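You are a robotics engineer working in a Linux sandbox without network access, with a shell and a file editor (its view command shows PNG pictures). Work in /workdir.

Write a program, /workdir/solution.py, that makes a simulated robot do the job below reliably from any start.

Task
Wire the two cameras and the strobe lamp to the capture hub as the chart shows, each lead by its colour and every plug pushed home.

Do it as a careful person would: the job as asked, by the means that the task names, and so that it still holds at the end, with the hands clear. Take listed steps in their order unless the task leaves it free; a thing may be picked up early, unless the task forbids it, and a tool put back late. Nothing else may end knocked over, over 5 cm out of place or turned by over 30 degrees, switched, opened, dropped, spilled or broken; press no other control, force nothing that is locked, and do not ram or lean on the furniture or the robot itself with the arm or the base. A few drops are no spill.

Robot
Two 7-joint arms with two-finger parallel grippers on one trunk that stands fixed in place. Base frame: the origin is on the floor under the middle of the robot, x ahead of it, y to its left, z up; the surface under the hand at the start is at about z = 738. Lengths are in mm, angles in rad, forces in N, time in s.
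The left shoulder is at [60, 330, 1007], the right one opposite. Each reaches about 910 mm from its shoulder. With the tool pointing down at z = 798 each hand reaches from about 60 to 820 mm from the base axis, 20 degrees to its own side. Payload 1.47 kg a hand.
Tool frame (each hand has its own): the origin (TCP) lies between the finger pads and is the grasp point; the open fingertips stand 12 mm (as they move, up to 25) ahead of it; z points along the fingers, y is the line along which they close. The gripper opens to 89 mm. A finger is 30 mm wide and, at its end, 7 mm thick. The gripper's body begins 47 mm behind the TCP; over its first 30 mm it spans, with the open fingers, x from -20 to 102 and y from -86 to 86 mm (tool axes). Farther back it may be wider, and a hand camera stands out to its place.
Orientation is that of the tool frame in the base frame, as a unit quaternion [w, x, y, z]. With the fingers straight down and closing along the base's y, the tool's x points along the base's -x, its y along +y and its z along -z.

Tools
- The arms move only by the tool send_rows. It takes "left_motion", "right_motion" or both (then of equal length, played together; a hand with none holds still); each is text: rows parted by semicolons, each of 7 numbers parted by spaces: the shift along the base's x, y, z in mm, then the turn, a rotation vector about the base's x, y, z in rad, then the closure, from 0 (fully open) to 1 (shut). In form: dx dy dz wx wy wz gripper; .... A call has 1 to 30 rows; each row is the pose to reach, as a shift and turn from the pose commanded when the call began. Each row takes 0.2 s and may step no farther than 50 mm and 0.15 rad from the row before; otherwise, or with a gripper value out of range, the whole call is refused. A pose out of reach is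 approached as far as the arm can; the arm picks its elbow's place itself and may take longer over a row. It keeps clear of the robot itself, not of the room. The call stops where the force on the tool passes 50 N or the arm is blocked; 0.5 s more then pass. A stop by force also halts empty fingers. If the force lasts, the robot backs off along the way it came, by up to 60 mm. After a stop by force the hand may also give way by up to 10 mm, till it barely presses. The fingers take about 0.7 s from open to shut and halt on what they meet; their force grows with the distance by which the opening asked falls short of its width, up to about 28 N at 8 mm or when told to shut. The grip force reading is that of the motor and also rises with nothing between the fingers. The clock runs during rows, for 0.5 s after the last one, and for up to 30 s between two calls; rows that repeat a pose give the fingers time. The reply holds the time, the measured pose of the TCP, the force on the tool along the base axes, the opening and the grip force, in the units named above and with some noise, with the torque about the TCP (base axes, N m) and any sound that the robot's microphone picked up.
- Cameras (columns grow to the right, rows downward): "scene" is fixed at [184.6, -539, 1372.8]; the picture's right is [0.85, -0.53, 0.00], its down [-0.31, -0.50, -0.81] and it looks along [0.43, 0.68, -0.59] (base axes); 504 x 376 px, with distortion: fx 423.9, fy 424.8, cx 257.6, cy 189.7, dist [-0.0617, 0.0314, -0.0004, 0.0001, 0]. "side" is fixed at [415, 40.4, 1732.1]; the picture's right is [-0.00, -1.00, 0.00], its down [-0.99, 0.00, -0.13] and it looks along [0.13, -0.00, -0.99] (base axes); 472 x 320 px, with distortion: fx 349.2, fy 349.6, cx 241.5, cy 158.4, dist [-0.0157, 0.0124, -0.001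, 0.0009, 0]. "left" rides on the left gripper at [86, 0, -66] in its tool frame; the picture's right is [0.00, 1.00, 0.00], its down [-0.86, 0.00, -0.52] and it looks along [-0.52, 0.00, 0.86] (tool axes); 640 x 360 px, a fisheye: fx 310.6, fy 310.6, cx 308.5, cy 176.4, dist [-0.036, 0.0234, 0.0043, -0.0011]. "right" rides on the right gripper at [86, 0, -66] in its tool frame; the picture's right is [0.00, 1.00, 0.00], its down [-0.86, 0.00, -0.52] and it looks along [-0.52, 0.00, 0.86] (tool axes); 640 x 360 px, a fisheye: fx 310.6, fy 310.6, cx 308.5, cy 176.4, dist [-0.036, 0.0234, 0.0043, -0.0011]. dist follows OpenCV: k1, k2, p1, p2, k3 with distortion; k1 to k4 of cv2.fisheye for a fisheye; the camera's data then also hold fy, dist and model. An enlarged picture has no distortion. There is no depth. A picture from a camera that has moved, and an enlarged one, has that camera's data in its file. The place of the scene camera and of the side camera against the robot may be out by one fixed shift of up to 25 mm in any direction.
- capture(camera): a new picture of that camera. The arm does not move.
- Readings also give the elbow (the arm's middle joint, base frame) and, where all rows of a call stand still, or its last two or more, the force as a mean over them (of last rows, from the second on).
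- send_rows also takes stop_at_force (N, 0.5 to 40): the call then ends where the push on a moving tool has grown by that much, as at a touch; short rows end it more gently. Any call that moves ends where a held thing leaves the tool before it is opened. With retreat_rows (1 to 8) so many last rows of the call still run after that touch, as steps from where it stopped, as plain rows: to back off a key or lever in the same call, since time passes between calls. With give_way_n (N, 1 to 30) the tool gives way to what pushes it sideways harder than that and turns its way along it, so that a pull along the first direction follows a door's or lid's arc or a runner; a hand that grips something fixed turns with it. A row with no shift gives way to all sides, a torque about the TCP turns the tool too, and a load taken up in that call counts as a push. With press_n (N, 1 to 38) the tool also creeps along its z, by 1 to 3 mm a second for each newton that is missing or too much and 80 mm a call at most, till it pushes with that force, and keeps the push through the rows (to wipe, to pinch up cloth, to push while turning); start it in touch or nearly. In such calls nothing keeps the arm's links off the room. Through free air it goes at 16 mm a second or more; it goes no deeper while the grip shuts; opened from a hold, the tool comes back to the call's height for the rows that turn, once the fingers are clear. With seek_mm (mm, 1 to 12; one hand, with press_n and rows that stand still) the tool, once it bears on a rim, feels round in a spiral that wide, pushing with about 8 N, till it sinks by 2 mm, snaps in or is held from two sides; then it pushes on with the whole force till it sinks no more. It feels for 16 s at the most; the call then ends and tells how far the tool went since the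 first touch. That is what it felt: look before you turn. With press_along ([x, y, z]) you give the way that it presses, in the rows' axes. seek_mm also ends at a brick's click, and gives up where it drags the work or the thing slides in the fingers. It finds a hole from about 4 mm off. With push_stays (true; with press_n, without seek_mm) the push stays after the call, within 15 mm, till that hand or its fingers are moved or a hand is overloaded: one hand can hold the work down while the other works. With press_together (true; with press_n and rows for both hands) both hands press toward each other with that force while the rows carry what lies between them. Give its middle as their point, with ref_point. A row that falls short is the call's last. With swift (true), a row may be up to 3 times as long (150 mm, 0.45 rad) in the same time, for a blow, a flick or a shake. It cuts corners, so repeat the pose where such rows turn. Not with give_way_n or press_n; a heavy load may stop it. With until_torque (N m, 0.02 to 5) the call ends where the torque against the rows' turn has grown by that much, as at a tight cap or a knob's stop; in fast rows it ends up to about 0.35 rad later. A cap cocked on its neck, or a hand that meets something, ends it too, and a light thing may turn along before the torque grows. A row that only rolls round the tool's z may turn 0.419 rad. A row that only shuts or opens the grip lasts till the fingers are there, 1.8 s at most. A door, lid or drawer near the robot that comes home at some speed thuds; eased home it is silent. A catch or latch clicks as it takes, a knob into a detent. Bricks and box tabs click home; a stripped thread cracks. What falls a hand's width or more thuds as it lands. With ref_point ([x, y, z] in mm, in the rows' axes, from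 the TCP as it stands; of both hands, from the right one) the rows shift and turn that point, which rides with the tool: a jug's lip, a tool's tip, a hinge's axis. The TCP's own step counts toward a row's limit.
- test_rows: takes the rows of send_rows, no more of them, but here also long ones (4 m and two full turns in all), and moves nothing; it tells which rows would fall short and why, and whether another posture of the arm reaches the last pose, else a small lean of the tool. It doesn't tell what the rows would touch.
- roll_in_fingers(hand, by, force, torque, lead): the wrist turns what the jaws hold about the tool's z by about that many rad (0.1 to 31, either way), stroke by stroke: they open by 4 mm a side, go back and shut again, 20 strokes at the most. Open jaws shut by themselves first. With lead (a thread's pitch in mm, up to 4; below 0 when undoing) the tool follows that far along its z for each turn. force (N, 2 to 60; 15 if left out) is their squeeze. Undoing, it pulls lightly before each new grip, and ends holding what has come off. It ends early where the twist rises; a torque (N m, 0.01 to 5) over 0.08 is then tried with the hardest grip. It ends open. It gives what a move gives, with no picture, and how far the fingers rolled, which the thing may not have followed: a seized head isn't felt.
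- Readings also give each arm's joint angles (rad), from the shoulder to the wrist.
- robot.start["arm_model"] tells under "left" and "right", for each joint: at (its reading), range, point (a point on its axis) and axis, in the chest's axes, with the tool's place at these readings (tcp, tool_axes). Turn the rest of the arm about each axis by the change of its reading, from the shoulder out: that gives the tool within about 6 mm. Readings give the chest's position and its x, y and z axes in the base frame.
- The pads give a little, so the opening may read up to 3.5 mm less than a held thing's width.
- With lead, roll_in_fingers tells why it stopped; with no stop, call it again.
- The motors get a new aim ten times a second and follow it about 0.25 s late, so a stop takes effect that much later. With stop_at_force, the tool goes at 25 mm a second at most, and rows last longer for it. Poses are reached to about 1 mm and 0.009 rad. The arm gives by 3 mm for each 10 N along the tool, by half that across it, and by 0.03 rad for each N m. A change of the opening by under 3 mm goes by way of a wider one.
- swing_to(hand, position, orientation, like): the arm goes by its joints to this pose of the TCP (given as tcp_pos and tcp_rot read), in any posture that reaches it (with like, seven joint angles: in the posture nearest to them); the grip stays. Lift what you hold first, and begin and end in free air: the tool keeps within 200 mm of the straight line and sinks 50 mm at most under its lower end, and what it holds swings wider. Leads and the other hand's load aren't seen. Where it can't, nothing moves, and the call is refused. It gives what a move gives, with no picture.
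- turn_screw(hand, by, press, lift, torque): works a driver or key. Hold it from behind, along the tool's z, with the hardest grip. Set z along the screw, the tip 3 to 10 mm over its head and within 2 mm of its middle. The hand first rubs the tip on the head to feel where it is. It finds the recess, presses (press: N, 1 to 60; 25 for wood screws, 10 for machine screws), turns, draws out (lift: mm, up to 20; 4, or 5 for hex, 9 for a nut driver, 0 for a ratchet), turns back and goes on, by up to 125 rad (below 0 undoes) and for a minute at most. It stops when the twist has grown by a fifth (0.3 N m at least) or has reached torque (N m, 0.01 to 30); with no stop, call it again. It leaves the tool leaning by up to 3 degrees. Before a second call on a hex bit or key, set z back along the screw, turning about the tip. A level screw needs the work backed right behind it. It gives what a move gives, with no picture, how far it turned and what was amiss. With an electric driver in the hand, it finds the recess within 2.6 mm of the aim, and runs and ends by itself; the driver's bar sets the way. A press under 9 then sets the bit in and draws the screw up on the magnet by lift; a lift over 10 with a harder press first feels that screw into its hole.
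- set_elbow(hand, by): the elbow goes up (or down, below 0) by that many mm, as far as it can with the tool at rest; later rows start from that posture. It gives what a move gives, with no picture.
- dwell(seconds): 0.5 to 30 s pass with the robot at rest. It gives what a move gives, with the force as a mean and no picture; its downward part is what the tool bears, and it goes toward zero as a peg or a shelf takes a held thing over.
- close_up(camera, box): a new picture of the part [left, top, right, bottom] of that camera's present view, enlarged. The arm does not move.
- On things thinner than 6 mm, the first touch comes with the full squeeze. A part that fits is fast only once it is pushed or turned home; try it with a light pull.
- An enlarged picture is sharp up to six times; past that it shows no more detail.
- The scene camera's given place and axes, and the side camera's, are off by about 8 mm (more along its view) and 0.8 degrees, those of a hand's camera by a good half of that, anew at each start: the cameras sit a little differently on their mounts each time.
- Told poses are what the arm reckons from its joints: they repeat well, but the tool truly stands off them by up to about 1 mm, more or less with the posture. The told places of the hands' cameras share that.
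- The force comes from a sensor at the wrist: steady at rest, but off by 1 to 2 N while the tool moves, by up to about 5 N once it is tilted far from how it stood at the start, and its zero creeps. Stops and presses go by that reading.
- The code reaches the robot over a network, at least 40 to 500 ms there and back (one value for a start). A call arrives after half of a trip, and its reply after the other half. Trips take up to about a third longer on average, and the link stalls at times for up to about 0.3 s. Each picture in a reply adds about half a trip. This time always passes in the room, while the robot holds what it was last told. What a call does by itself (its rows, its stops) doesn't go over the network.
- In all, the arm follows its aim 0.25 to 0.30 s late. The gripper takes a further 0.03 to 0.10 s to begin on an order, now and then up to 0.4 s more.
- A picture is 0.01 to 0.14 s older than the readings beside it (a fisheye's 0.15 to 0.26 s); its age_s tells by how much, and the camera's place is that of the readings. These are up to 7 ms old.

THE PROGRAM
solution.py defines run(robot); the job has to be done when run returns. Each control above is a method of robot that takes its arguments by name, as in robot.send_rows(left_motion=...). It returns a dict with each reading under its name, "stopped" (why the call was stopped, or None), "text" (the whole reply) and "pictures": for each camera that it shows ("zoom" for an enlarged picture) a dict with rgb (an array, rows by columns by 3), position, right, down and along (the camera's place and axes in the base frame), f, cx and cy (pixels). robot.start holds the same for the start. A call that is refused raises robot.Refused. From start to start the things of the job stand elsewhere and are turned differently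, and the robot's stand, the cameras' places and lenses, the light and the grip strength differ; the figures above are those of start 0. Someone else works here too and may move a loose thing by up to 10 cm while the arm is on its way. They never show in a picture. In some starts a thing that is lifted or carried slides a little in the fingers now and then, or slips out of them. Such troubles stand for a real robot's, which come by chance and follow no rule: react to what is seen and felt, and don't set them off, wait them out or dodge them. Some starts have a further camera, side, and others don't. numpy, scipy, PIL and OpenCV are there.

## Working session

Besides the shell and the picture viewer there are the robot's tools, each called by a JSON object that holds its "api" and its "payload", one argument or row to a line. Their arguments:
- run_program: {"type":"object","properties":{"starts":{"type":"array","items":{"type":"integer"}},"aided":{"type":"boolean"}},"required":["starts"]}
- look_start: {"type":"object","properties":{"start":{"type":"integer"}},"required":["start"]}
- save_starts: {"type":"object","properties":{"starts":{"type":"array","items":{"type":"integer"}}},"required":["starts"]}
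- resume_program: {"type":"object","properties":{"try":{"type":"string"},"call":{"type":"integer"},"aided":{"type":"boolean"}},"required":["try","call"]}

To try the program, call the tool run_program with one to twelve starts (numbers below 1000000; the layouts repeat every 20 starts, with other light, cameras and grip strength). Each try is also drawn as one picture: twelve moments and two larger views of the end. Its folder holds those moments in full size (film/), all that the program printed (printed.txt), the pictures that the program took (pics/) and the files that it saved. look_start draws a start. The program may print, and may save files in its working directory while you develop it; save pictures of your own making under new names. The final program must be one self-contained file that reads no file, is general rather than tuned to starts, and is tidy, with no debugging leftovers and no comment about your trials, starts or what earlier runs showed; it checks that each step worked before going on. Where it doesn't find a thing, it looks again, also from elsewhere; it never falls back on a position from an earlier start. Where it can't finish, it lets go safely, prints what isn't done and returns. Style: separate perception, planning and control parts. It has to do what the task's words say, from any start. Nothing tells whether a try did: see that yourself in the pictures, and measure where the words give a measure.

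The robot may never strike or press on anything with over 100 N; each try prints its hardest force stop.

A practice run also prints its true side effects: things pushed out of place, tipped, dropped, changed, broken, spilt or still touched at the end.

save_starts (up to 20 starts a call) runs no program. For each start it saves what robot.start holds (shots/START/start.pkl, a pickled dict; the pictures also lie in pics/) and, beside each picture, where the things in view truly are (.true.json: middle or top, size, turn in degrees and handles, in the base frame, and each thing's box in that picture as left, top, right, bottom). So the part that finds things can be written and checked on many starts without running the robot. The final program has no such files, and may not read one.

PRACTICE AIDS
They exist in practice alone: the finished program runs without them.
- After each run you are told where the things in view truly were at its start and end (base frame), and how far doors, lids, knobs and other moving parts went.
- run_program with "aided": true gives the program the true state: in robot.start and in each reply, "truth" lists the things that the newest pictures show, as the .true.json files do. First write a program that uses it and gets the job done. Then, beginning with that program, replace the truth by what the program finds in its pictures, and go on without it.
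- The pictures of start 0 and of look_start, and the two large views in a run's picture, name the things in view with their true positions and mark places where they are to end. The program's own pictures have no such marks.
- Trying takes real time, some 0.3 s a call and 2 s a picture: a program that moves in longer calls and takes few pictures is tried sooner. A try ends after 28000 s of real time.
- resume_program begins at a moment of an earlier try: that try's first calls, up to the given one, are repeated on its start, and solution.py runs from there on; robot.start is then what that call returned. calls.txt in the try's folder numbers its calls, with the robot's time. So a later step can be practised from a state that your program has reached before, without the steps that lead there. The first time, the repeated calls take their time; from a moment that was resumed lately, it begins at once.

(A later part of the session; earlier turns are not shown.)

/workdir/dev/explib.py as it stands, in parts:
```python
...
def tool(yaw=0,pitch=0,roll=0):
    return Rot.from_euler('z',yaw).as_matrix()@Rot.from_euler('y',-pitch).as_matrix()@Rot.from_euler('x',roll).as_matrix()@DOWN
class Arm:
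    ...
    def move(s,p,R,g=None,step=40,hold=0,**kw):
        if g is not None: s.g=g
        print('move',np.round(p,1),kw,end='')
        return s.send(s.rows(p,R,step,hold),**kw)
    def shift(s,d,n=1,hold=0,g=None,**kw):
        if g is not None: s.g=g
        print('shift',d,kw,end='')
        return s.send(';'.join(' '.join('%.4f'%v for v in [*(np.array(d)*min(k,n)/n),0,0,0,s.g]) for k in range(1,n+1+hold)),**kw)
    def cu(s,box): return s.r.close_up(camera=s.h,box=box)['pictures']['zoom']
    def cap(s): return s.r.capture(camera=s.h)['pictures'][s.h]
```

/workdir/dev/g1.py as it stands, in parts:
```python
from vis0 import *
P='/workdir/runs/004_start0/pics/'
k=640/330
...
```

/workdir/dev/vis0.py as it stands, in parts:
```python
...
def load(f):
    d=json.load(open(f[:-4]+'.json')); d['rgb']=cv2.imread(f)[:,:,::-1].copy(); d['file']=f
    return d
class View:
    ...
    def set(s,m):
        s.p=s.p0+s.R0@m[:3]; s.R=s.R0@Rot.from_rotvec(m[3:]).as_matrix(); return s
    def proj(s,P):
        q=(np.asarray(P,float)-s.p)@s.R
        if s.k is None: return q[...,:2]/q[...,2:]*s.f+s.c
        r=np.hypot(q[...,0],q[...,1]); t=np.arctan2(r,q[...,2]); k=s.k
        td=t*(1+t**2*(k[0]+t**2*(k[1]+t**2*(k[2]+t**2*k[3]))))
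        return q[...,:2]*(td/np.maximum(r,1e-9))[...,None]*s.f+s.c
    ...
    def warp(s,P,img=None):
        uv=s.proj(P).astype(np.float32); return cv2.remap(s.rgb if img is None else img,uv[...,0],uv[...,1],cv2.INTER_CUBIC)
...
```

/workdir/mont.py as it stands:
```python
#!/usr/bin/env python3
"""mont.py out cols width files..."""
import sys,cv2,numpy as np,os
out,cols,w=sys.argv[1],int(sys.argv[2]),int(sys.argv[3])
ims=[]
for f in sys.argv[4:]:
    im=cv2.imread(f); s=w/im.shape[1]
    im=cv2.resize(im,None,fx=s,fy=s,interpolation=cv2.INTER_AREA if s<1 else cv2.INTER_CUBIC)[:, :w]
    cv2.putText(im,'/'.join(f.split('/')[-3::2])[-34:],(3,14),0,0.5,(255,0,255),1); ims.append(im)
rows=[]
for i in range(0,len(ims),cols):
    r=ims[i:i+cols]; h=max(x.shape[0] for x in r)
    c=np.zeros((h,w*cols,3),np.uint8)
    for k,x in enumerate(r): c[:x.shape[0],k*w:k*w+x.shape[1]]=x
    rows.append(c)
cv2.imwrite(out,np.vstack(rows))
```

```bash
cd /workdir/dev; cat > g2.py <<'EOF'
from vis0 import *
P='/workdir/runs/004_start0/pics/'
fs=sorted(glob.glob(P+'*_zoom.png'))
def rim(kind,n=64,w=13.4,h=10.8,d=6.6):
    if kind=='o':
        t=np.arange(n)*2*np.pi/n; return np.c_[np.cos(t),np.sin(t)]*d/2, np.c_[np.cos(t),np.sin(t)]
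    s=np.linspace(-0.8,0.8,n//4); o=np.ones_like(s)
    return (np.vstack([np.c_[s*w/2,o*h/2],np.c_[s*w/2,-o*h/2],np.c_[o*w/2,s*h/2],np.c_[-o*w/2,s*h/2]]),
            np.vstack([np.c_[0*o,o],np.c_[0*o,-o],np.c_[o,0*o],np.c_[-o,0*o]]))
def patch(v,c,half=14,res=0.1):
    g=np.arange(-half,half+res/2,res); Y,Z=np.meshgrid(g,g)
    return v.warp(np.stack([c[0]+0*Y,c[1]+Y,c[2]+Z],-1))
def fit(v,c,kind):
    res=0.1; im=patch(v,c).astype(np.float32).min(2)
    r=cv2.GaussianBlur(im,(0,0),2)-cv2.GaussianBlur(im,(0,0),5)
    pts,nr=rim(kind); T=np.zeros((161,161),np.float32)
    for p in pts: T[int(round(80+p[1]/res)),int(round(80+p[0]/res))]=1
    sc=cv2.matchTemplate(np.clip(r,-5,5),T,cv2.TM_CCORR)/len(pts)
    j,i=np.unravel_index(sc.argmax(),sc.shape); off=(np.array([i,j])-60)*res
    ts=np.linspace(-0.8,0.8,33)
    q=(pts+off)[:,None]+nr[:,None]*ts[None,:,None]
    pr=ndi.map_coordinates(r,[q[...,1]/res+140,q[...,0]/res+140],order=1)
    t=ts[pr.argmax(1)]
    A=np.c_[nr,np.abs(nr)] if kind=='s' else np.c_[nr,np.ones(len(nr))]
    x=np.linalg.lstsq(A,t,rcond=None)[0]
    return off+x[:2],x[2:],sc.max(),np.std(t-A@x)
ports={'R':[('bS','o',[668.3,-95,776.8]),('bD','s',[668.3,-138.7,776.8]),('hF','o',[668.3,-23,776.8])],
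 'L':[('rD','s',[667,251.6,779.8]),('rS','o',[667,295.5,779.8]),('hDA','s',[667,173,779.8]),('hSA','o',[667,130,779.8])]}
tiles=[]
for hand,ff in (('R',fs[:9]),('L',fs[9:])):
    obs=[];views=[View(load(f)) for f in ff]
    for i,v in enumerate(views):
        for j,(n,k,c) in enumerate(ports[hand]):
            c=np.array(c); uv=v.proj(c)
            if uv.min()<35 or uv.max()>605: continue
            off,sz,sc,sd=fit(v,c,k); print(hand,i,n,off.round(2),sz.round(2),round(sc,1),round(sd,2))
            tiles.append(patch(v,c+[0,*off],10,0.1)[:200,:200])
            if sc>2 and sd<0.2: obs.append((i,j,v.proj(c+[0,*off])))
    def res(x):
        for v in views: v.set(x[:6])
        return np.concatenate([views[i].proj(x[6+3*j:9+3*j])-u for i,j,u in obs])
    r=least_squares(res,np.r_[np.zeros(6),np.ravel([p[2] for p in ports[hand]])],x_scale='jac')
    print(hand,r.x[:3].round(2),np.degrees(r.x[3:6]).round(2),r.x[6:].reshape(-1,3).round(2),'rms',np.sqrt(np.mean(r.fun**2)))
    print(np.c_[[o[:2] for o in obs],r.fun.reshape(-1,2).round(2)])
    cov=np.linalg.inv(r.jac.T@r.jac)*np.mean(r.fun**2); print(np.sqrt(np.diag(cov)).round(3))
while len(tiles)%10: tiles.append(tiles[0]*0)
cv2.imwrite('../tmp/m.png',np.vstack([np.hstack(tiles[i:i+10]) for i in range(0,len(tiles),10)])[:,:,::-1])
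EOF
python3 g2.py
```

```text
R 0 bS [0.29 0.13] [0.3] 2.5 0.04
R 0 bD [-0.17  0.44] [ 0.17 -0.16] 3.1 0.28
R 0 hF [-4.24  0.38] [0.12] 1.2 0.39
R 1 bS [0.31 0.1 ] [0.31] 2.3 0.05
R 1 hF [0.19 3.55] [-0.1] 0.3 0.44
R 2 bS [0.19 0.09] [0.27] 4.3 0.04
R 2 bD [ 0.08 -0.88] [0.11 0.48] 3.3 0.16
R 3 bS [ 0.12 -0.08] [0.28] 3.7 0.04
R 3 bD [-0.35  0.3 ] [ 0.18 -0.2 ] 3.2 0.2
R 3 hF [5.   1.79] [0.07] 1.2 0.43
R 4 bS [0.07 0.19] [0.29] 3.7 0.04
R 4 bD [-0.41  0.99] [0.12 0.44] 3.2 0.21
R 4 hF [ 6.1  -1.37] [0.1] 0.5 0.48
R 5 bS [0.67 0.05] [0.28] 3.0 0.05
R 5 bD [0.2  0.15] [ 0.19 -0.25] 3.1 0.02
R 5 hF [-1.1  -4.43] [0.] 0.3 0.36
R 6 bS [0.38 0.57] [0.26] 4.0 0.05
R 6 hF [6.07 3.03] [0.09] 0.6 0.53
R 7 bS [ 0.61 -0.21] [0.31] 2.4 0.05
R 7 bD [-0.14 -0.16] [ 0.24 -0.24] 3.0 0.04
R 8 bS [0.79 0.09] [0.3] 3.3 0.05
R 8 bD [0.24 0.63] [0.2  0.03] 3.1 0.36
R 8 hF [5.26 0.68] [0.07] 1.1 0.47
R [-2.3   1.13 -0.95] [ 0.15  0.91 -0.1 ] [[ 668.82  -93.95  777.62]
 [ 668.13 -137.98  777.82]
 [ 668.3   -23.    776.8 ]] rms 0.5505710114213892
[[ 0.    0.    0.9  -0.19]
 [ 1.    0.    0.38  0.55]
 [ 2.    0.   -0.08 -0.71]
 [ 2.    1.    0.5   1.63]
 [ 3.    0.    0.05  0.62]
 [ 3.    1.   -0.04 -0.61]
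 [ 4.    0.   -0.23  0.23]
 [ 5.    0.   -0.35  0.44]
 [ 5.    1.   -0.3  -0.32]
 [ 6.    0.   -0.01 -0.62]
 [ 7.    0.    0.3   0.11]
 [ 7.    1.   -0.44 -0.71]
 [ 8.    0.   -0.69 -0.39]]Traceback (most recent call last):
  File "/workdir/dev/g2.py", line 45, in <module>
    cov=np.linalg.inv(r.jac.T@r.jac)*np.mean(r.fun**2); print(np.sqrt(np.diag(cov)).round(3))
        ~~~~~~~~~~~~~^^^^^^^^^^^^^^^
    ainv = _umath_linalg.inv(a, signature=signature)
    raise LinAlgError("Singular matrix")
numpy.linalg.LinAlgError: Singular matrix
```

View /workdir/tmp/m.png

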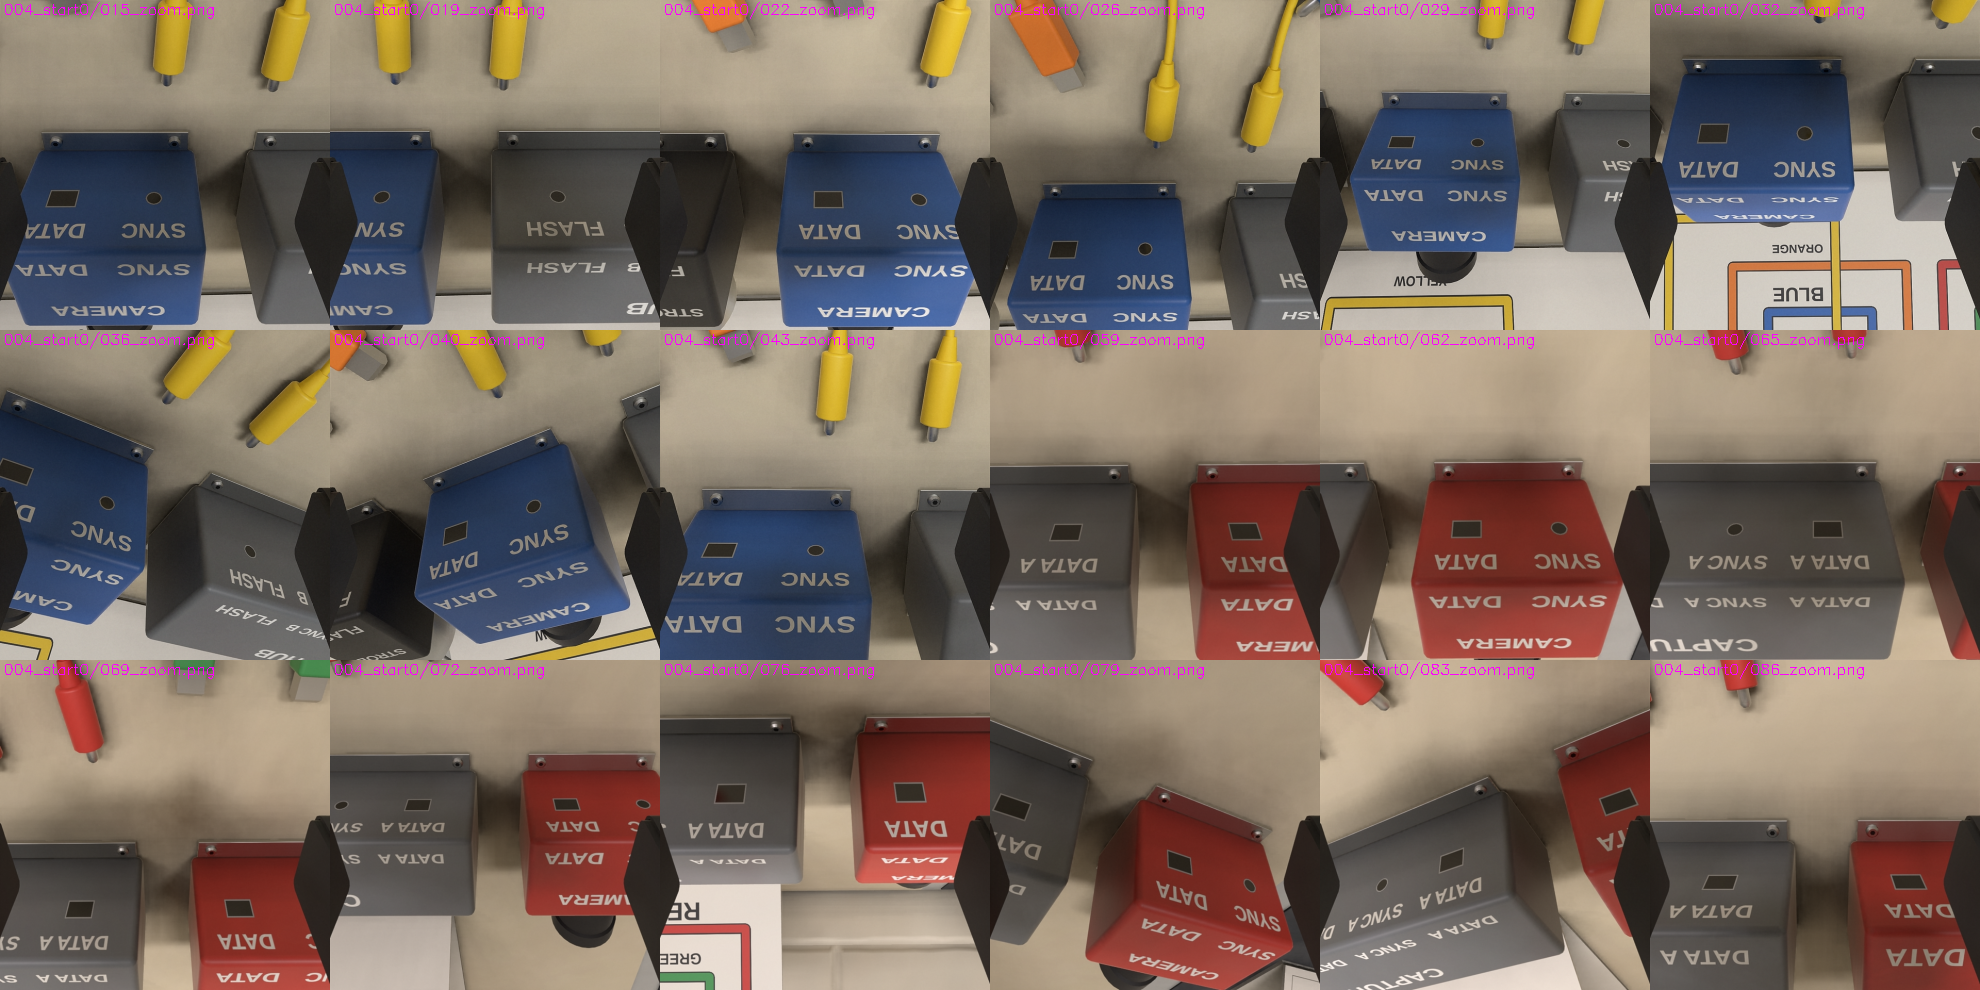

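```bash
cd /workdir/dev; cat > g3.py <<'EOF'
from vis0 import *
fs=['003_start0/pics/006_right.png','003_start0/pics/010_right.png','004_start0/pics/075_left.png','003_start0/pics/007_zoom.png','003_start0/pics/008_zoom.png']
Y,Z=np.meshgrid(np.arange(340,-260,-0.32),np.arange(820,725,-0.32))
out=[]
for f in fs:
    v=View(load('/workdir/runs/'+f)); out.append(v.warp(np.stack([668+0*Y,Y,Z],-1)))
im=np.vstack(out)[:,:,::-1].copy()
for y in range(-250,340,50): cv2.putText(im,str(y),(int((340-y)/0.32),12),0,0.4,(0,255,0)); cv2.line(im,(int((340-y)/0.32),0),(int((340-y)/0.32),20),(0,255,0))
cv2.imwrite('../tmp/m.png',im)
EOF
python3 g3.py; sed -i 's/w=13.4,h=10.8,d=6.6/w=13.8,h=10.3,d=7.2/; s/\[668.3,-23,776.8\]/[668.3,-10,776.8]/; s/np.linalg.inv(/np.linalg.pinv(/; s#tmp/m.png#tmp/m2.png#; s/\[667,173,779.8\]/[667,167,779.8]/; s/\[667,130,779.8\]/[667,123,779.8]/' g2.py; python3 g2.py
```

```text
R 0 bS [0.3  0.13] [0.] 5.0 0.04
R 0 bD [-0.2   0.15] [ 0.  -0.2] 5.0 0.01
R 1 bS [0.31 0.11] [0.01] 5.0 0.04
R 1 hF [0.45 0.09] [-0.05] 5.0 0.04
R 2 bS [0.18 0.09] [-0.04] 5.0 0.04
R 2 bD [0.06 0.1 ] [-0.04 -0.25] 5.0 0.02
R 3 bS [ 0.12 -0.08] [-0.01] 5.0 0.04
R 3 bD [-0.35  0.04] [-0.02 -0.21] 5.0 0.04
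R 3 hF [4.14 5.03] [0.14] 1.0 0.47
R 4 bS [0.07 0.2 ] [-0.02] 5.0 0.05
R 4 bD [-0.41  0.08] [-0.01 -0.23] 5.0 0.03
R 4 hF [-0.48  0.47] [-0.06] 5.0 0.05
R 5 bS [0.67 0.06] [-0.02] 5.0 0.04
R 5 bD [ 0.2  -0.05] [ 0.  -0.2] 5.0 0.0
R 6 bS [0.38 0.57] [-0.04] 5.0 0.04
R 6 hF [-0.96  0.65] [-0.1] 5.0 0.04
R 7 bS [ 0.61 -0.21] [0.01] 5.0 0.04
R 7 bD [-0.14 -0.36] [ 0.05 -0.19] 5.0 0.03
R 8 bS [0.78 0.09] [-0.01] 5.0 0.04
R 8 bD [0.23 0.15] [-0.  -0.2] 5.0 0.04
R [-1.67  0.   -0.28] [-0.1   0.82 -0.23] [[ 668.66  -93.49  777.13]
 [ 668.68 -137.6   777.09]
 [ 668.9    -8.29  776.95]] rms 0.28827515715926666
[[ 0.    0.    0.8  -0.08]
 [ 0.    1.    0.85 -0.13]
 [ 1.    0.    0.29  0.08]
 [ 1.    2.    0.14  0.06]
 [ 2.    0.    0.06 -0.05]
 [ 2.    1.    0.06 -0.04]
 [ 3.    0.   -0.18  0.2 ]
 [ 3.    1.   -0.19  0.12]
 [ 4.    0.    0.07 -0.18]
 [ 4.    1.    0.06 -0.21]
 [ 4.    2.   -0.24 -0.06]
 [ 5.    0.   -0.17  0.19]
 [ 5.    1.   -0.18  0.1 ]
 [ 6.    0.    0.07 -0.14]
 [ 6.    2.    0.08  0.02]
 [ 7.    0.   -0.03 -0.1 ]
 [ 7.    1.    0.05 -0.13]
 [ 8.    0.   -0.86  0.12]
 [ 8.    1.   -0.66  0.19]]
[0.258 0.255 0.17  0.001 0.001 0.001 0.103 0.128 0.188 0.128 0.136 0.184
 0.171 0.158 0.264]
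L 0 rD [ 0.33 -0.16] [-0.07 -0.29] 5.0 0.03
L 0 hDA [0.1  0.41] [-0.1  -0.32] 4.9 0.03
L 1 rD [ 0.29 -0.1 ] [-0.09 -0.28] 5.0 0.04
L 1 rS [ 0.31 -0.39] [-0.03] 5.0 0.05
L 2 hDA [-0.02 -0.25] [-0.11 -0.3 ] 4.8 0.03
L 2 hSA [0.07 0.07] [-0.06] 5.0 0.04
L 3 rD [ 0.34 -0.26] [-0.06 -0.29] 5.0 0.03
L 3 hDA [-0.01  0.25] [-0.1 -0.3] 4.9 0.02
L 4 rD [ 0.24 -0.65] [-0.06 -0.25] 5.0 0.04
L 4 hDA [-0.17  0.05] [-0.09 -0.29] 5.0 0.04
L 5 rD [ 0.07 -1.83] [-0.06 -0.26] 5.0 0.04
L 5 hDA [-0.46 -1.27] [-0.07 -0.27] 5.0 0.04
L 6 rD [-1.43  0.28] [-0.12 -0.33] 4.9 0.04
L 6 rS [-1.59  0.01] [-0.05] 5.0 0.05
L 6 hDA [-1.05  0.8 ] [-0.15 -0.35] 4.1 0.0
L 7 rD [ 1.66 -2.37] [-0.04 -0.22] 5.0 0.03
L 7 hDA [ 0.64 -1.77] [-0.04 -0.23] 5.0 0.04
L 7 hSA [ 0.46 -1.46] [-0.02] 5.0 0.04
L 8 rD [-0.17 -0.16] [-0.07 -0.28] 5.0 0.04
L 8 hDA [-0.25  0.4 ] [-0.15 -0.3 ] 5.0 0.04
L [3.45 2.31 2.03] [ 0.24 -0.13  0.29] [[669.2  254.44 778.58]
 [669.57 298.61 778.21]
 [669.08 169.69 778.76]
 [669.41 125.78 778.41]] rms 0.7539934328172417
[[ 0.    0.   -0.66 -1.59]
 [ 0.    2.   -0.54 -1.7 ]
 [ 1.    0.   -0.99 -0.97]
 [ 1.    1.    0.04 -0.93]
 [ 2.    2.   -0.23 -0.39]
 [ 2.    3.   -0.03 -0.79]
 [ 3.    0.    0.12 -0.44]
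 [ 3.    2.    0.38 -0.57]
 [ 4.    0.   -0.26  0.08]
 [ 4.    2.    0.14 -0.05]
 [ 5.    0.   -0.02 -0.08]
 [ 5.    2.    0.39 -0.05]
 [ 6.    0.   -0.43  0.87]
 [ 6.    1.   -0.4   0.99]
 [ 6.    2.    0.02  0.66]
 [ 7.    0.    0.13  0.75]
 [ 7.    2.   -0.61  1.36]
 [ 7.    3.    0.34  0.85]
 [ 8.    0.    1.93  0.99]
 [ 8.    2.    0.51  0.98]]
[0.679 0.545 0.43  0.002 0.003 0.002 0.283 0.28  0.449 0.478 0.382 0.633
 0.279 0.279 0.453 0.458 0.385 0.64 ]
```

View /workdir/tmp/m.png

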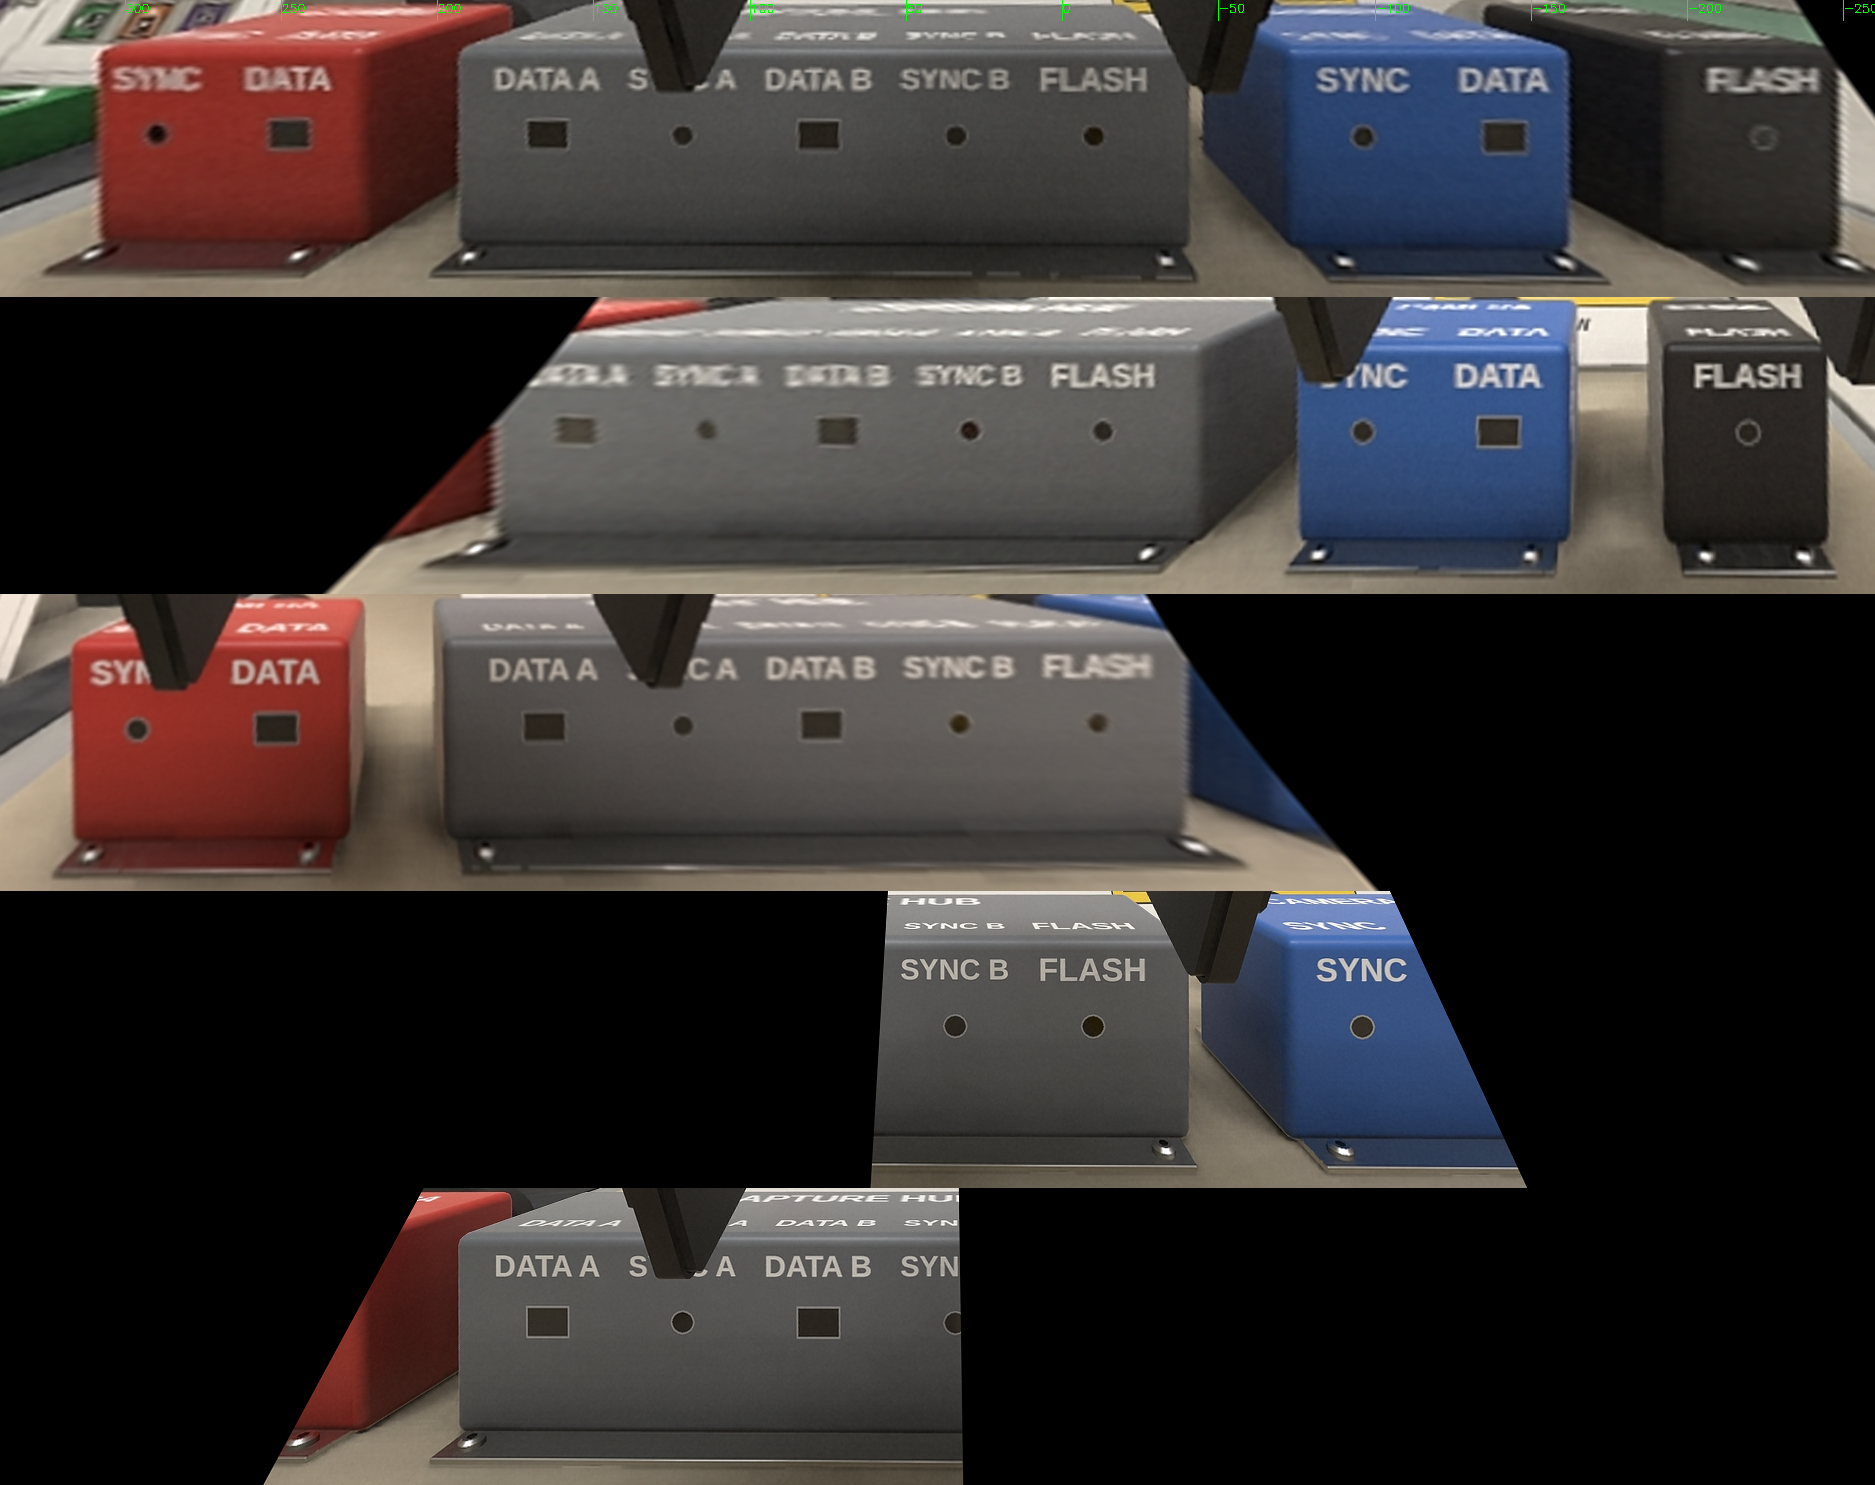

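```bash
cd /workdir/dev; cat > g4.py <<'EOF'
from vis0 import *
mR=np.r_[-1.67,0,-0.28,np.radians([-0.1,0.82,-0.23])]
out=[]
for f,c,yaw in [('003_start0/pics/003_zoom.png',(597,-84),-5),('003_start0/pics/016_zoom.png',(559,-137),20),('003_start0/pics/016_zoom.png',(576,-186),20)]:
    v=View(load('/workdir/runs/'+f),mR); a=np.radians(yaw)
    S,T=np.meshgrid(np.arange(-45,45,0.06),np.arange(14,-14,-0.06))
    im=v.warp(np.stack([c[0]+S*np.cos(a)-T*np.sin(a),c[1]+S*np.sin(a)+T*np.cos(a),747.3+0*S],-1)).copy()
    for s in range(-45,45,5): cv2.putText(im,str(s),(int((s+45)/0.06),25),0,0.5,(0,0,255)); cv2.line(im,(int((s+45)/0.06),0),(int((s+45)/0.06),12),(0,0,255))
    out.append(im); print(v.p)
cv2.imwrite('../tmp/m.png',np.vstack(out)[:,:,::-1])
EOF
python3 g4.py
cat > e3.py <<'EOF'
def run(robot):
    R=Arm(robot,'right'); L=Arm(robot,'left')
    L.move([350,400,1000],tool(0.3))
    yaw=np.radians(-5); u=np.array([np.cos(yaw),np.sin(yaw),0])
    g=1-30/88.8
    # touch table
    R.move([500,-300,800],tool(),g=g,hold=2)
    for gg in (g,0.83):
        R.move([500,-300,775],tool(),g=gg,hold=3)
        R.shift([0,0,-20],n=10,stop_at_force=3)
        r=robot.dwell(seconds=0.5); print(r['right_tcp_pos'],r['right_ft_force'],r['right_gripper_width'])
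    R.move([500,-300,820],tool(),g=g)
    c=np.array([597,-84,0.])+u*-1
    R.move(c+[0,0,800],tool(yaw),hold=1)
    R.move(c+[0,0,766],tool(yaw),hold=1,step=15)
    R.cap(); R.cu([240,170,380,310])
    R.shift([0,0,0],g=1,n=1,hold=2)
    R.cap(); R.cu([240,170,380,310])
    R.shift([0,0,30],n=2)
    R.cap(); R.cu([240,170,380,310])
    R.move([600,-93.5,800],tool(),hold=1)
    R.move([625,-93.5,766+30.2],tool(),hold=1)
    R.cap(); R.cu([240,170,380,310])
    R.shift([25,0,0],n=12,stop_at_force=5)
    R.cap(); R.cu([240,170,380,310])
    robot.close_up(camera='scene',box=[300,180,400,280])
    R.shift([0,0,0],n=3,press_n=20,press_along=[1,0,0])
    R.cap(); R.cu([240,170,380,310])
    R.shift([0,0,0],n=3,press_n=20,press_along=[1,0,0],seek_mm=4)
    print(R.last['text'])
    R.cap(); R.cu([240,170,380,310])
    R.shift([0,0,0],g=1-25/88.8,n=1,hold=2)
    R.shift([0,0,40],n=2)
    R.cap(); R.cu([240,130,380,270])
    robot.close_up(camera='scene',box=[300,180,400,280])
EOF
cat explib.py e3.py > ../solution.py
```

```text
[512.85353898 -62.26963152 937.04120483]
[ 512.15201583 -112.46861461  895.84723668]
[ 512.15201583 -112.46861461  895.84723668]
```

View /workdir/tmp/m.png

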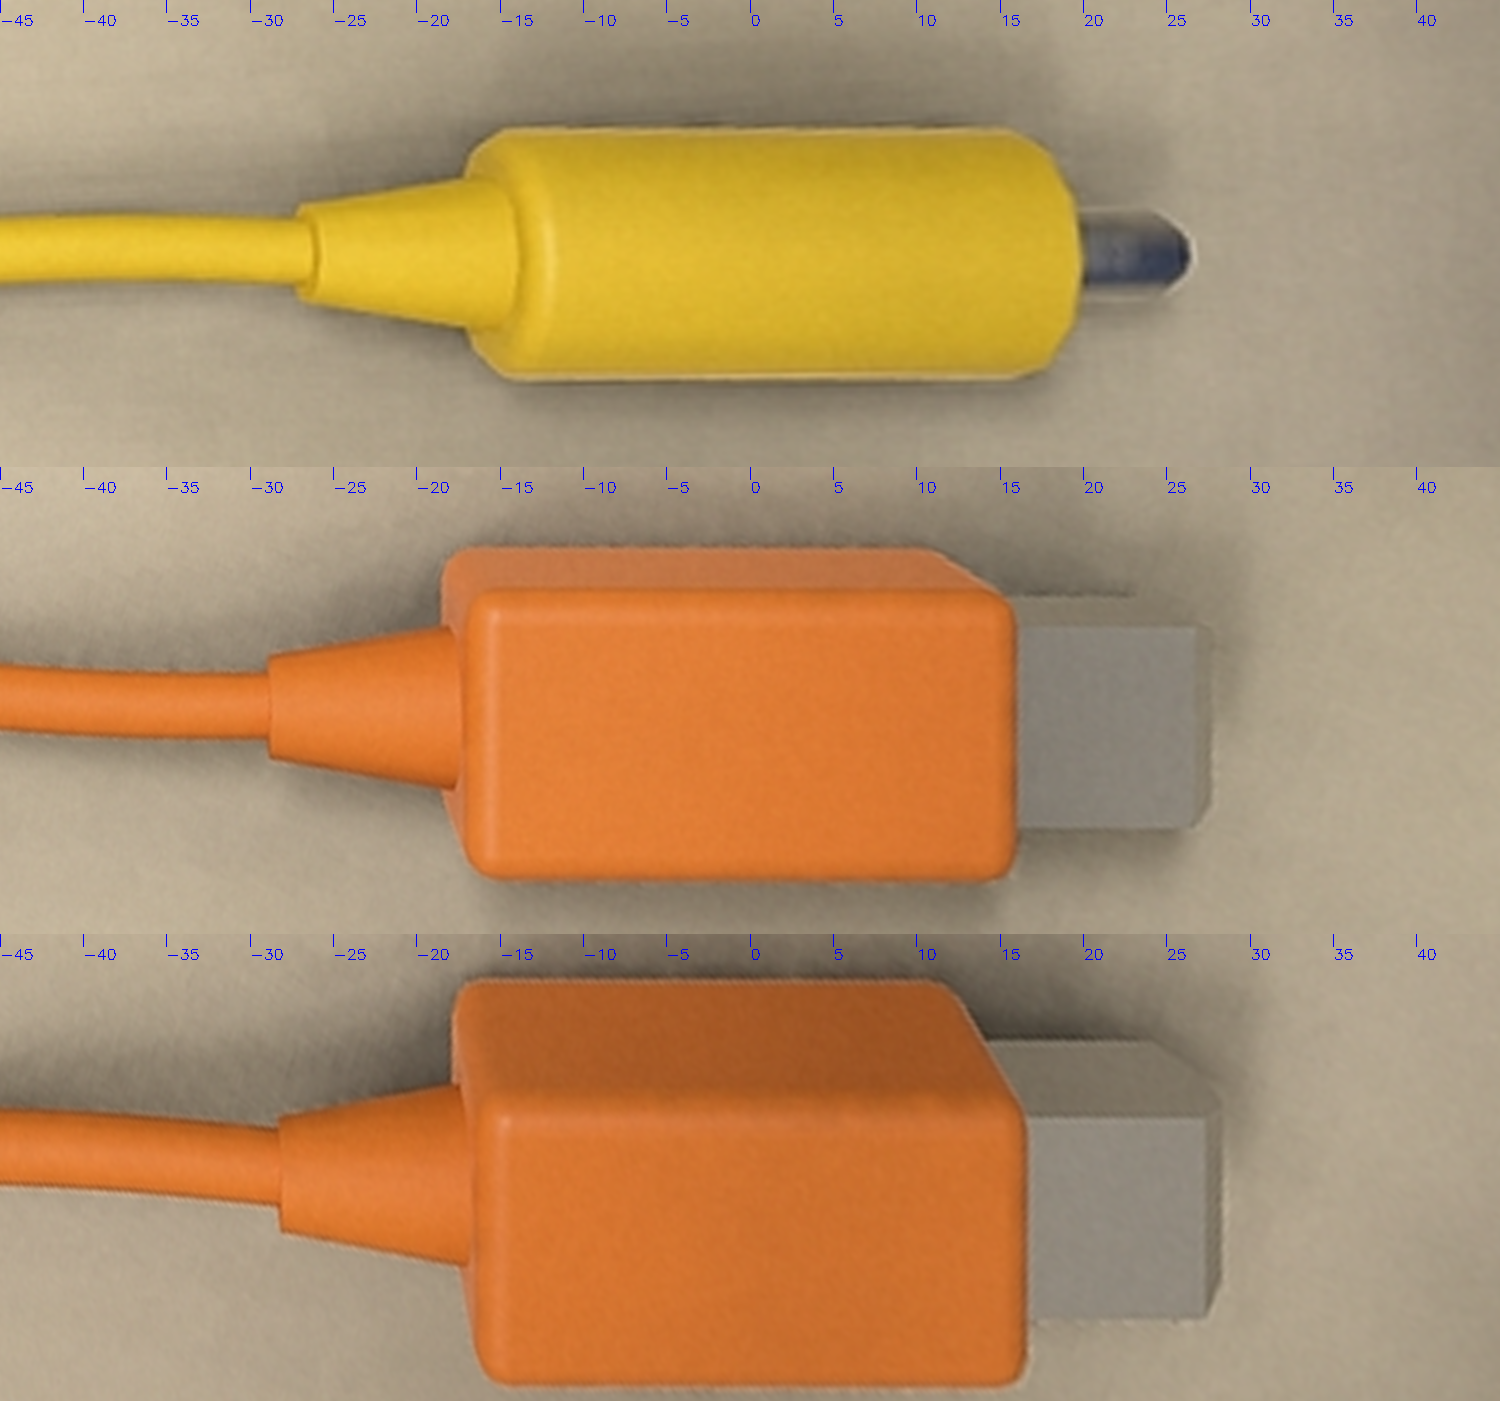

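{"api": "run_program", "payload": {
  "starts": [0]
}}

```text
start 0: the program ran to its end; ended at 59 s after 38 calls; force stops 0; side effects: none; picture: runs/005_start0/film.png
truly, at the start (base frame, mm): red lead middle [475.0, 135.0, 743.0]; red plug middle [568.0, 175.0, 747.0], turned -82.0 degrees; red plug middle [576.0, 124.0, 747.0], turned -82.0 degrees; green lead middle [432.0, 259.0, 743.0]; green plug middle [534.0, 279.0, 747.0], turned -94.0 degrees; green plug middle [530.0, 227.0, 747.0], turned -94.0 degrees; blue lead middle [457.0, 49.0, 747.0]; blue plug middle [549.0, 77.0, 748.0], turned 113.0 degrees; blue plug middle [528.0, -8.0, 747.0], turned 47.0 degrees; orange lead middle [474.0, -195.0, 743.0]; orange plug middle [559.0, -137.0, 747.0], turned -70.0 degrees; orange plug middle [576.0, -186.0, 747.0], turned -70.0 degrees; yellow lead middle [501.0, -51.0, 743.0]; yellow plug middle [600.0, -32.0, 747.0], turned -94.0 degrees; yellow plug middle [597.0, -84.0, 747.0], turned -95.0 degrees; marker block middle [564.0, 455.0, 752.0], turned -96.0 degrees
truly, at the end (base frame, mm): red lead middle [475.0, 135.0, 743.0]; red plug middle [568.0, 175.0, 747.0], turned -82.0 degrees; red plug middle [576.0, 124.0, 747.0], turned -82.0 degrees; green lead middle [432.0, 259.0, 743.0]; green plug middle [534.0, 279.0, 747.0], turned -94.0 degrees; green plug middle [530.0, 227.0, 747.0], turned -94.0 degrees; blue lead middle [457.0, 49.0, 747.0]; blue plug middle [549.0, 77.0, 748.0], turned 113.0 degrees; blue plug middle [528.0, -8.0, 747.0], turned 47.0 degrees; orange lead middle [474.0, -195.0, 743.0]; orange plug middle [559.0, -137.0, 747.0], turned -70.0 degrees; orange plug middle [576.0, -186.0, 747.0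], turned -70.0 degrees; yellow lead middle [540.0, -83.0, 752.0]; yellow plug middle [613.0, -25.0, 748.0], turned -75.0 degrees; yellow plug middle [652.0, -93.0, 778.0], turned -90.0 degrees; wiring chart middle [911.0, -31.0, 873.0], turned -88.0 degrees
7 28.0 stop None t 25.8 []
move [600.  -93.5 800. ] {}  -> [599.5, -93.7, 799.4] [0.001, 0.002, 1.0, 0.003] F [0.1, 0.3, -0.2] T [-0.04, 0.02, -0.01] w 14.7 28.1 stop None t 28.0 []
move [625.  -93.5 796.2] {}  -> [625.6, -93.5, 796.2] [0.0, 0.001, 1.0, -0.001] F [0.2, 0.3, -0.2] T [-0.05, 0.04, 0.0] w 14.7 28.2 stop None t 29.2 []
shift [25, 0, 0] {'stop_at_force': 5}  -> [646.2, -92.6, 795.4] [0.001, 0.001, 1.0, 0.0] F [2.3, 1.4, -1.5] T [-0.04, 0.01, 0.04] w 14.7 27.5 stop stopped in row 12 (right hand): the force on the tool changed by as much as was asked; the commanded pose now lies on the row's line, as far along as the tool got t 33.2 ["stopped in row 12 (right hand): the force on the tool changed by as much as was asked; the commanded pose now lies on the row's line, as far along as the tool got"]
shift [0, 0, 0] {'press_n': 20, 'press_along': [1, 0, 0]}  -> [652.1, -92.2, 795.9] [-0.006, 0.0, 1.0, -0.002] F [-13.3, -2.2, 5.0] T [-0.08, 0.14, -0.04] w 14.7 27.8 stop None t 36.1 ['heard: snap']
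shift [0, 0, 0] {'press_n': 20, 'press_along': [1, 0, 0], 'seek_mm': 4}  -> [652.0, -93.7, 795.8] [-0.006, -0.003, 0.999, 0.033] F [-10.4, 2.0, 2.5] T [-0.04, 0.15, 0.03] w 14.7 28.2 stop None t 53.9 ['the right tool went since the first touch: [0.0, -1.5, 0.0]']
time: 53.9
left_tcp_pos: [349.7, 400.0, 999.8]
left_tcp_rot: [0.0, -0.148, 0.989, 0.0]
left_ft_force: [-0.1, -0.2, -0.1]
left_mean force: [0.06, -0.08, -0.19]
left_torque: [0.03, -0.02, 0.0]
left_gripper_width: 88.8
left_grip_force: 0.0
left_joint angles: [0.377, -0.714, -0.482, 2.485, -0.318, 1.325, -2.763]
left_elbow: [-77.0, 410.1, 1259.0]
right_tcp_pos: [652.0, -93.7, 795.8]
right_tcp_rot: [-0.006, -0.003, 0.999, 0.033]
right_ft_force: [-10.4, 2.0, 2.5]
right_mean force: [-7.9, 1.11, -0.01]
right_torque: [-0.04, 0.15, 0.03]
right_gripper_width: 14.7
right_grip_force: 28.2
right_joint angles: [0.201, 0.764, 0.211, 1.463, -0.099, 0.918, -2.735]
right_elbow: [292.9, -271.0, 1183.0]
right joints allow a turn about the tool's z of: [6.283, -0.698]
the right tool went since the first touch: [0.0, -1.5, 0.0]
chest position: [-0.3, 0.1, 1007.2]
chest axes: [[1.0, 0.0, 0.0003], [0.0, 1.0, 0.0], [-0.0003, 0.0, 1.0]]
shift [0, 0, 0] {}  -> [652.0, -93.7, 795.8] [-0.006, -0.003, 0.999, 0.033] F [0.1, 0.3, -0.1] T [-0.05, 0.02, -0.01] w 24.4 0.0 stop None t 56.8 []
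shift [0, 0, 40] {}  -> [659.4, -96.8, 840.8] [0.006, 0.0, 0.999, 0.036] F [1.1, 0.3, 1.1] T [-0.06, 0.12, -0.01] w 24.4 0.1 stop None t 58.0 []
```

```bash
cd /workdir; cut -c1-330 runs/005_start0/printed.txt | head -18; P=runs/005_start0/pics; ./mont.py tmp/m.png 4 500 $P/*_zoom.png; ./mont.py tmp/m2.png 3 640 $(ls $P/*_right.png | tail -n +2)
```

```text
move [ 350  400 1000] {}  -> [349.9, 399.9, 999.7] [0.0, -0.149, 0.989, 0.0] F [0.1, -0.4, -0.1] T [0.05, 0.02, 0.0] w 88.8 0.1 stop None t 1.7 []
move [ 500 -300  800] {}  -> [499.7, -300.0, 799.4] [0.0, -0.002, 1.0, 0.001] F [0.1, 0.1, -0.1] T [-0.01, 0.01, 0.0] w 29.6 0.0 stop None t 5.2 []
move [ 500 -300  775] {}  -> [500.2, -300.4, 775.4] [0.002, 0.003, 1.0, 0.001] F [0.1, 0.1, 0.1] T [-0.03, 0.0, -0.01] w 29.6 0.1 stop None t 6.8 []
shift [0, 0, -20] {'stop_at_force': 3}  -> [500.1, -300.2, 764.9] [0.001, 0.003, 1.0, 0.002] F [0.0, -0.1, 0.3] T [-0.02, 0.05, 0.01] w 29.6 0.1 stop stopped in row 8 (right hand): the force on the tool changed by as much as was asked; the commanded pose now lies on the row's line, as far along as the tool got t 9.1 ["stopped in
[500.2, -300.2, 765.0] [0.0, 0.1, 0.1] 29.6
move [ 500 -300  775] {}  -> [500.1, -299.8, 774.9] [-0.001, -0.002, 1.0, -0.003] F [0.1, 0.1, -0.2] T [-0.03, 0.01, 0.0] w 14.7 0.2 stop None t 12.1 []
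shift [0, 0, -20] {'stop_at_force': 3}  -> [500.3, -299.7, 763.4] [-0.001, -0.002, 1.0, -0.003] F [-0.1, 0.0, 0.5] T [-0.01, 0.02, 0.0] w 14.5 0.0 stop stopped in row 8 (right hand): the force on the tool changed by as much as was asked; the commanded pose now lies on the row's line, as far along as the tool got t 14.4 ["stopped
[500.4, -299.7, 763.4] [0.0, 0.1, 0.1] 14.7
move [ 500 -300  820] {}  -> [499.0, -300.3, 820.0] [-0.001, 0.001, 1.0, -0.001] F [0.2, 0.4, -0.4] T [-0.04, 0.04, -0.01] w 29.6 0.1 stop None t 16.9 []
move [596.  -83.9 800. ] {}  -> [596.6, -83.3, 800.0] [0.001, 0.043, 0.999, 0.002] F [0.2, 0.2, -0.1] T [-0.04, 0.02, 0.0] w 29.6 0.1 stop None t 19.4 []
move [596.  -83.9 766. ] {}  -> [596.3, -84.4, 765.9] [0.001, 0.043, 0.999, 0.002] F [0.2, 0.1, 0.0] T [-0.03, 0.03, 0.0] w 29.6 0.0 stop None t 21.0 []
shift [0, 0, 0] {}  -> [596.4, -84.2, 766.3] [-0.001, 0.043, 0.999, -0.003] F [0.5, 0.3, 0.2] T [-0.05, 0.04, 0.0] w 14.7 28.1 stop None t 23.8 []
shift [0, 0, 30] {}  -> [596.1, -84.3, 796.6] [-0.001, 0.043, 0.999, -0.003] F [0.3, 0.2, -0.5] T [-0.03, 0.03, -0.02] w 14.7 28.0 stop None t 25.8 []
move [600.  -93.5 800. ] {}  -> [599.5, -93.7, 799.4] [0.001, 0.002, 1.0, 0.003] F [0.1, 0.3, -0.2] T [-0.04, 0.02, -0.01] w 14.7 28.1 stop None t 28.0 []
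move [625.  -93.5 796.2] {}  -> [625.6, -93.5, 796.2] [0.0, 0.001, 1.0, -0.001] F [0.2, 0.3, -0.2] T [-0.05, 0.04, 0.0] w 14.7 28.2 stop None t 29.2 []
shift [25, 0, 0] {'stop_at_force': 5}  -> [646.2, -92.6, 795.4] [0.001, 0.001, 1.0, 0.0] F [2.3, 1.4, -1.5] T [-0.04, 0.01, 0.04] w 14.7 27.5 stop stopped in row 12 (right hand): the force on the tool changed by as much as was asked; the commanded pose now lies on the row's line, as far along as the tool got t 33.2 ["stopped in 
shift [0, 0, 0] {'press_n': 20, 'press_along': [1, 0, 0]}  -> [652.1, -92.2, 795.9] [-0.006, 0.0, 1.0, -0.002] F [-13.3, -2.2, 5.0] T [-0.08, 0.14, -0.04] w 14.7 27.8 stop None t 36.1 ['heard: snap']
shift [0, 0, 0] {'press_n': 20, 'press_along': [1, 0, 0], 'seek_mm': 4}  -> [652.0, -93.7, 795.8] [-0.006, -0.003, 0.999, 0.033] F [-10.4, 2.0, 2.5] T [-0.04, 0.15, 0.03] w 14.7 28.2 stop None t 53.9 ['the right tool went since the first touch: [0.0, -1.5, 0.0]']
```

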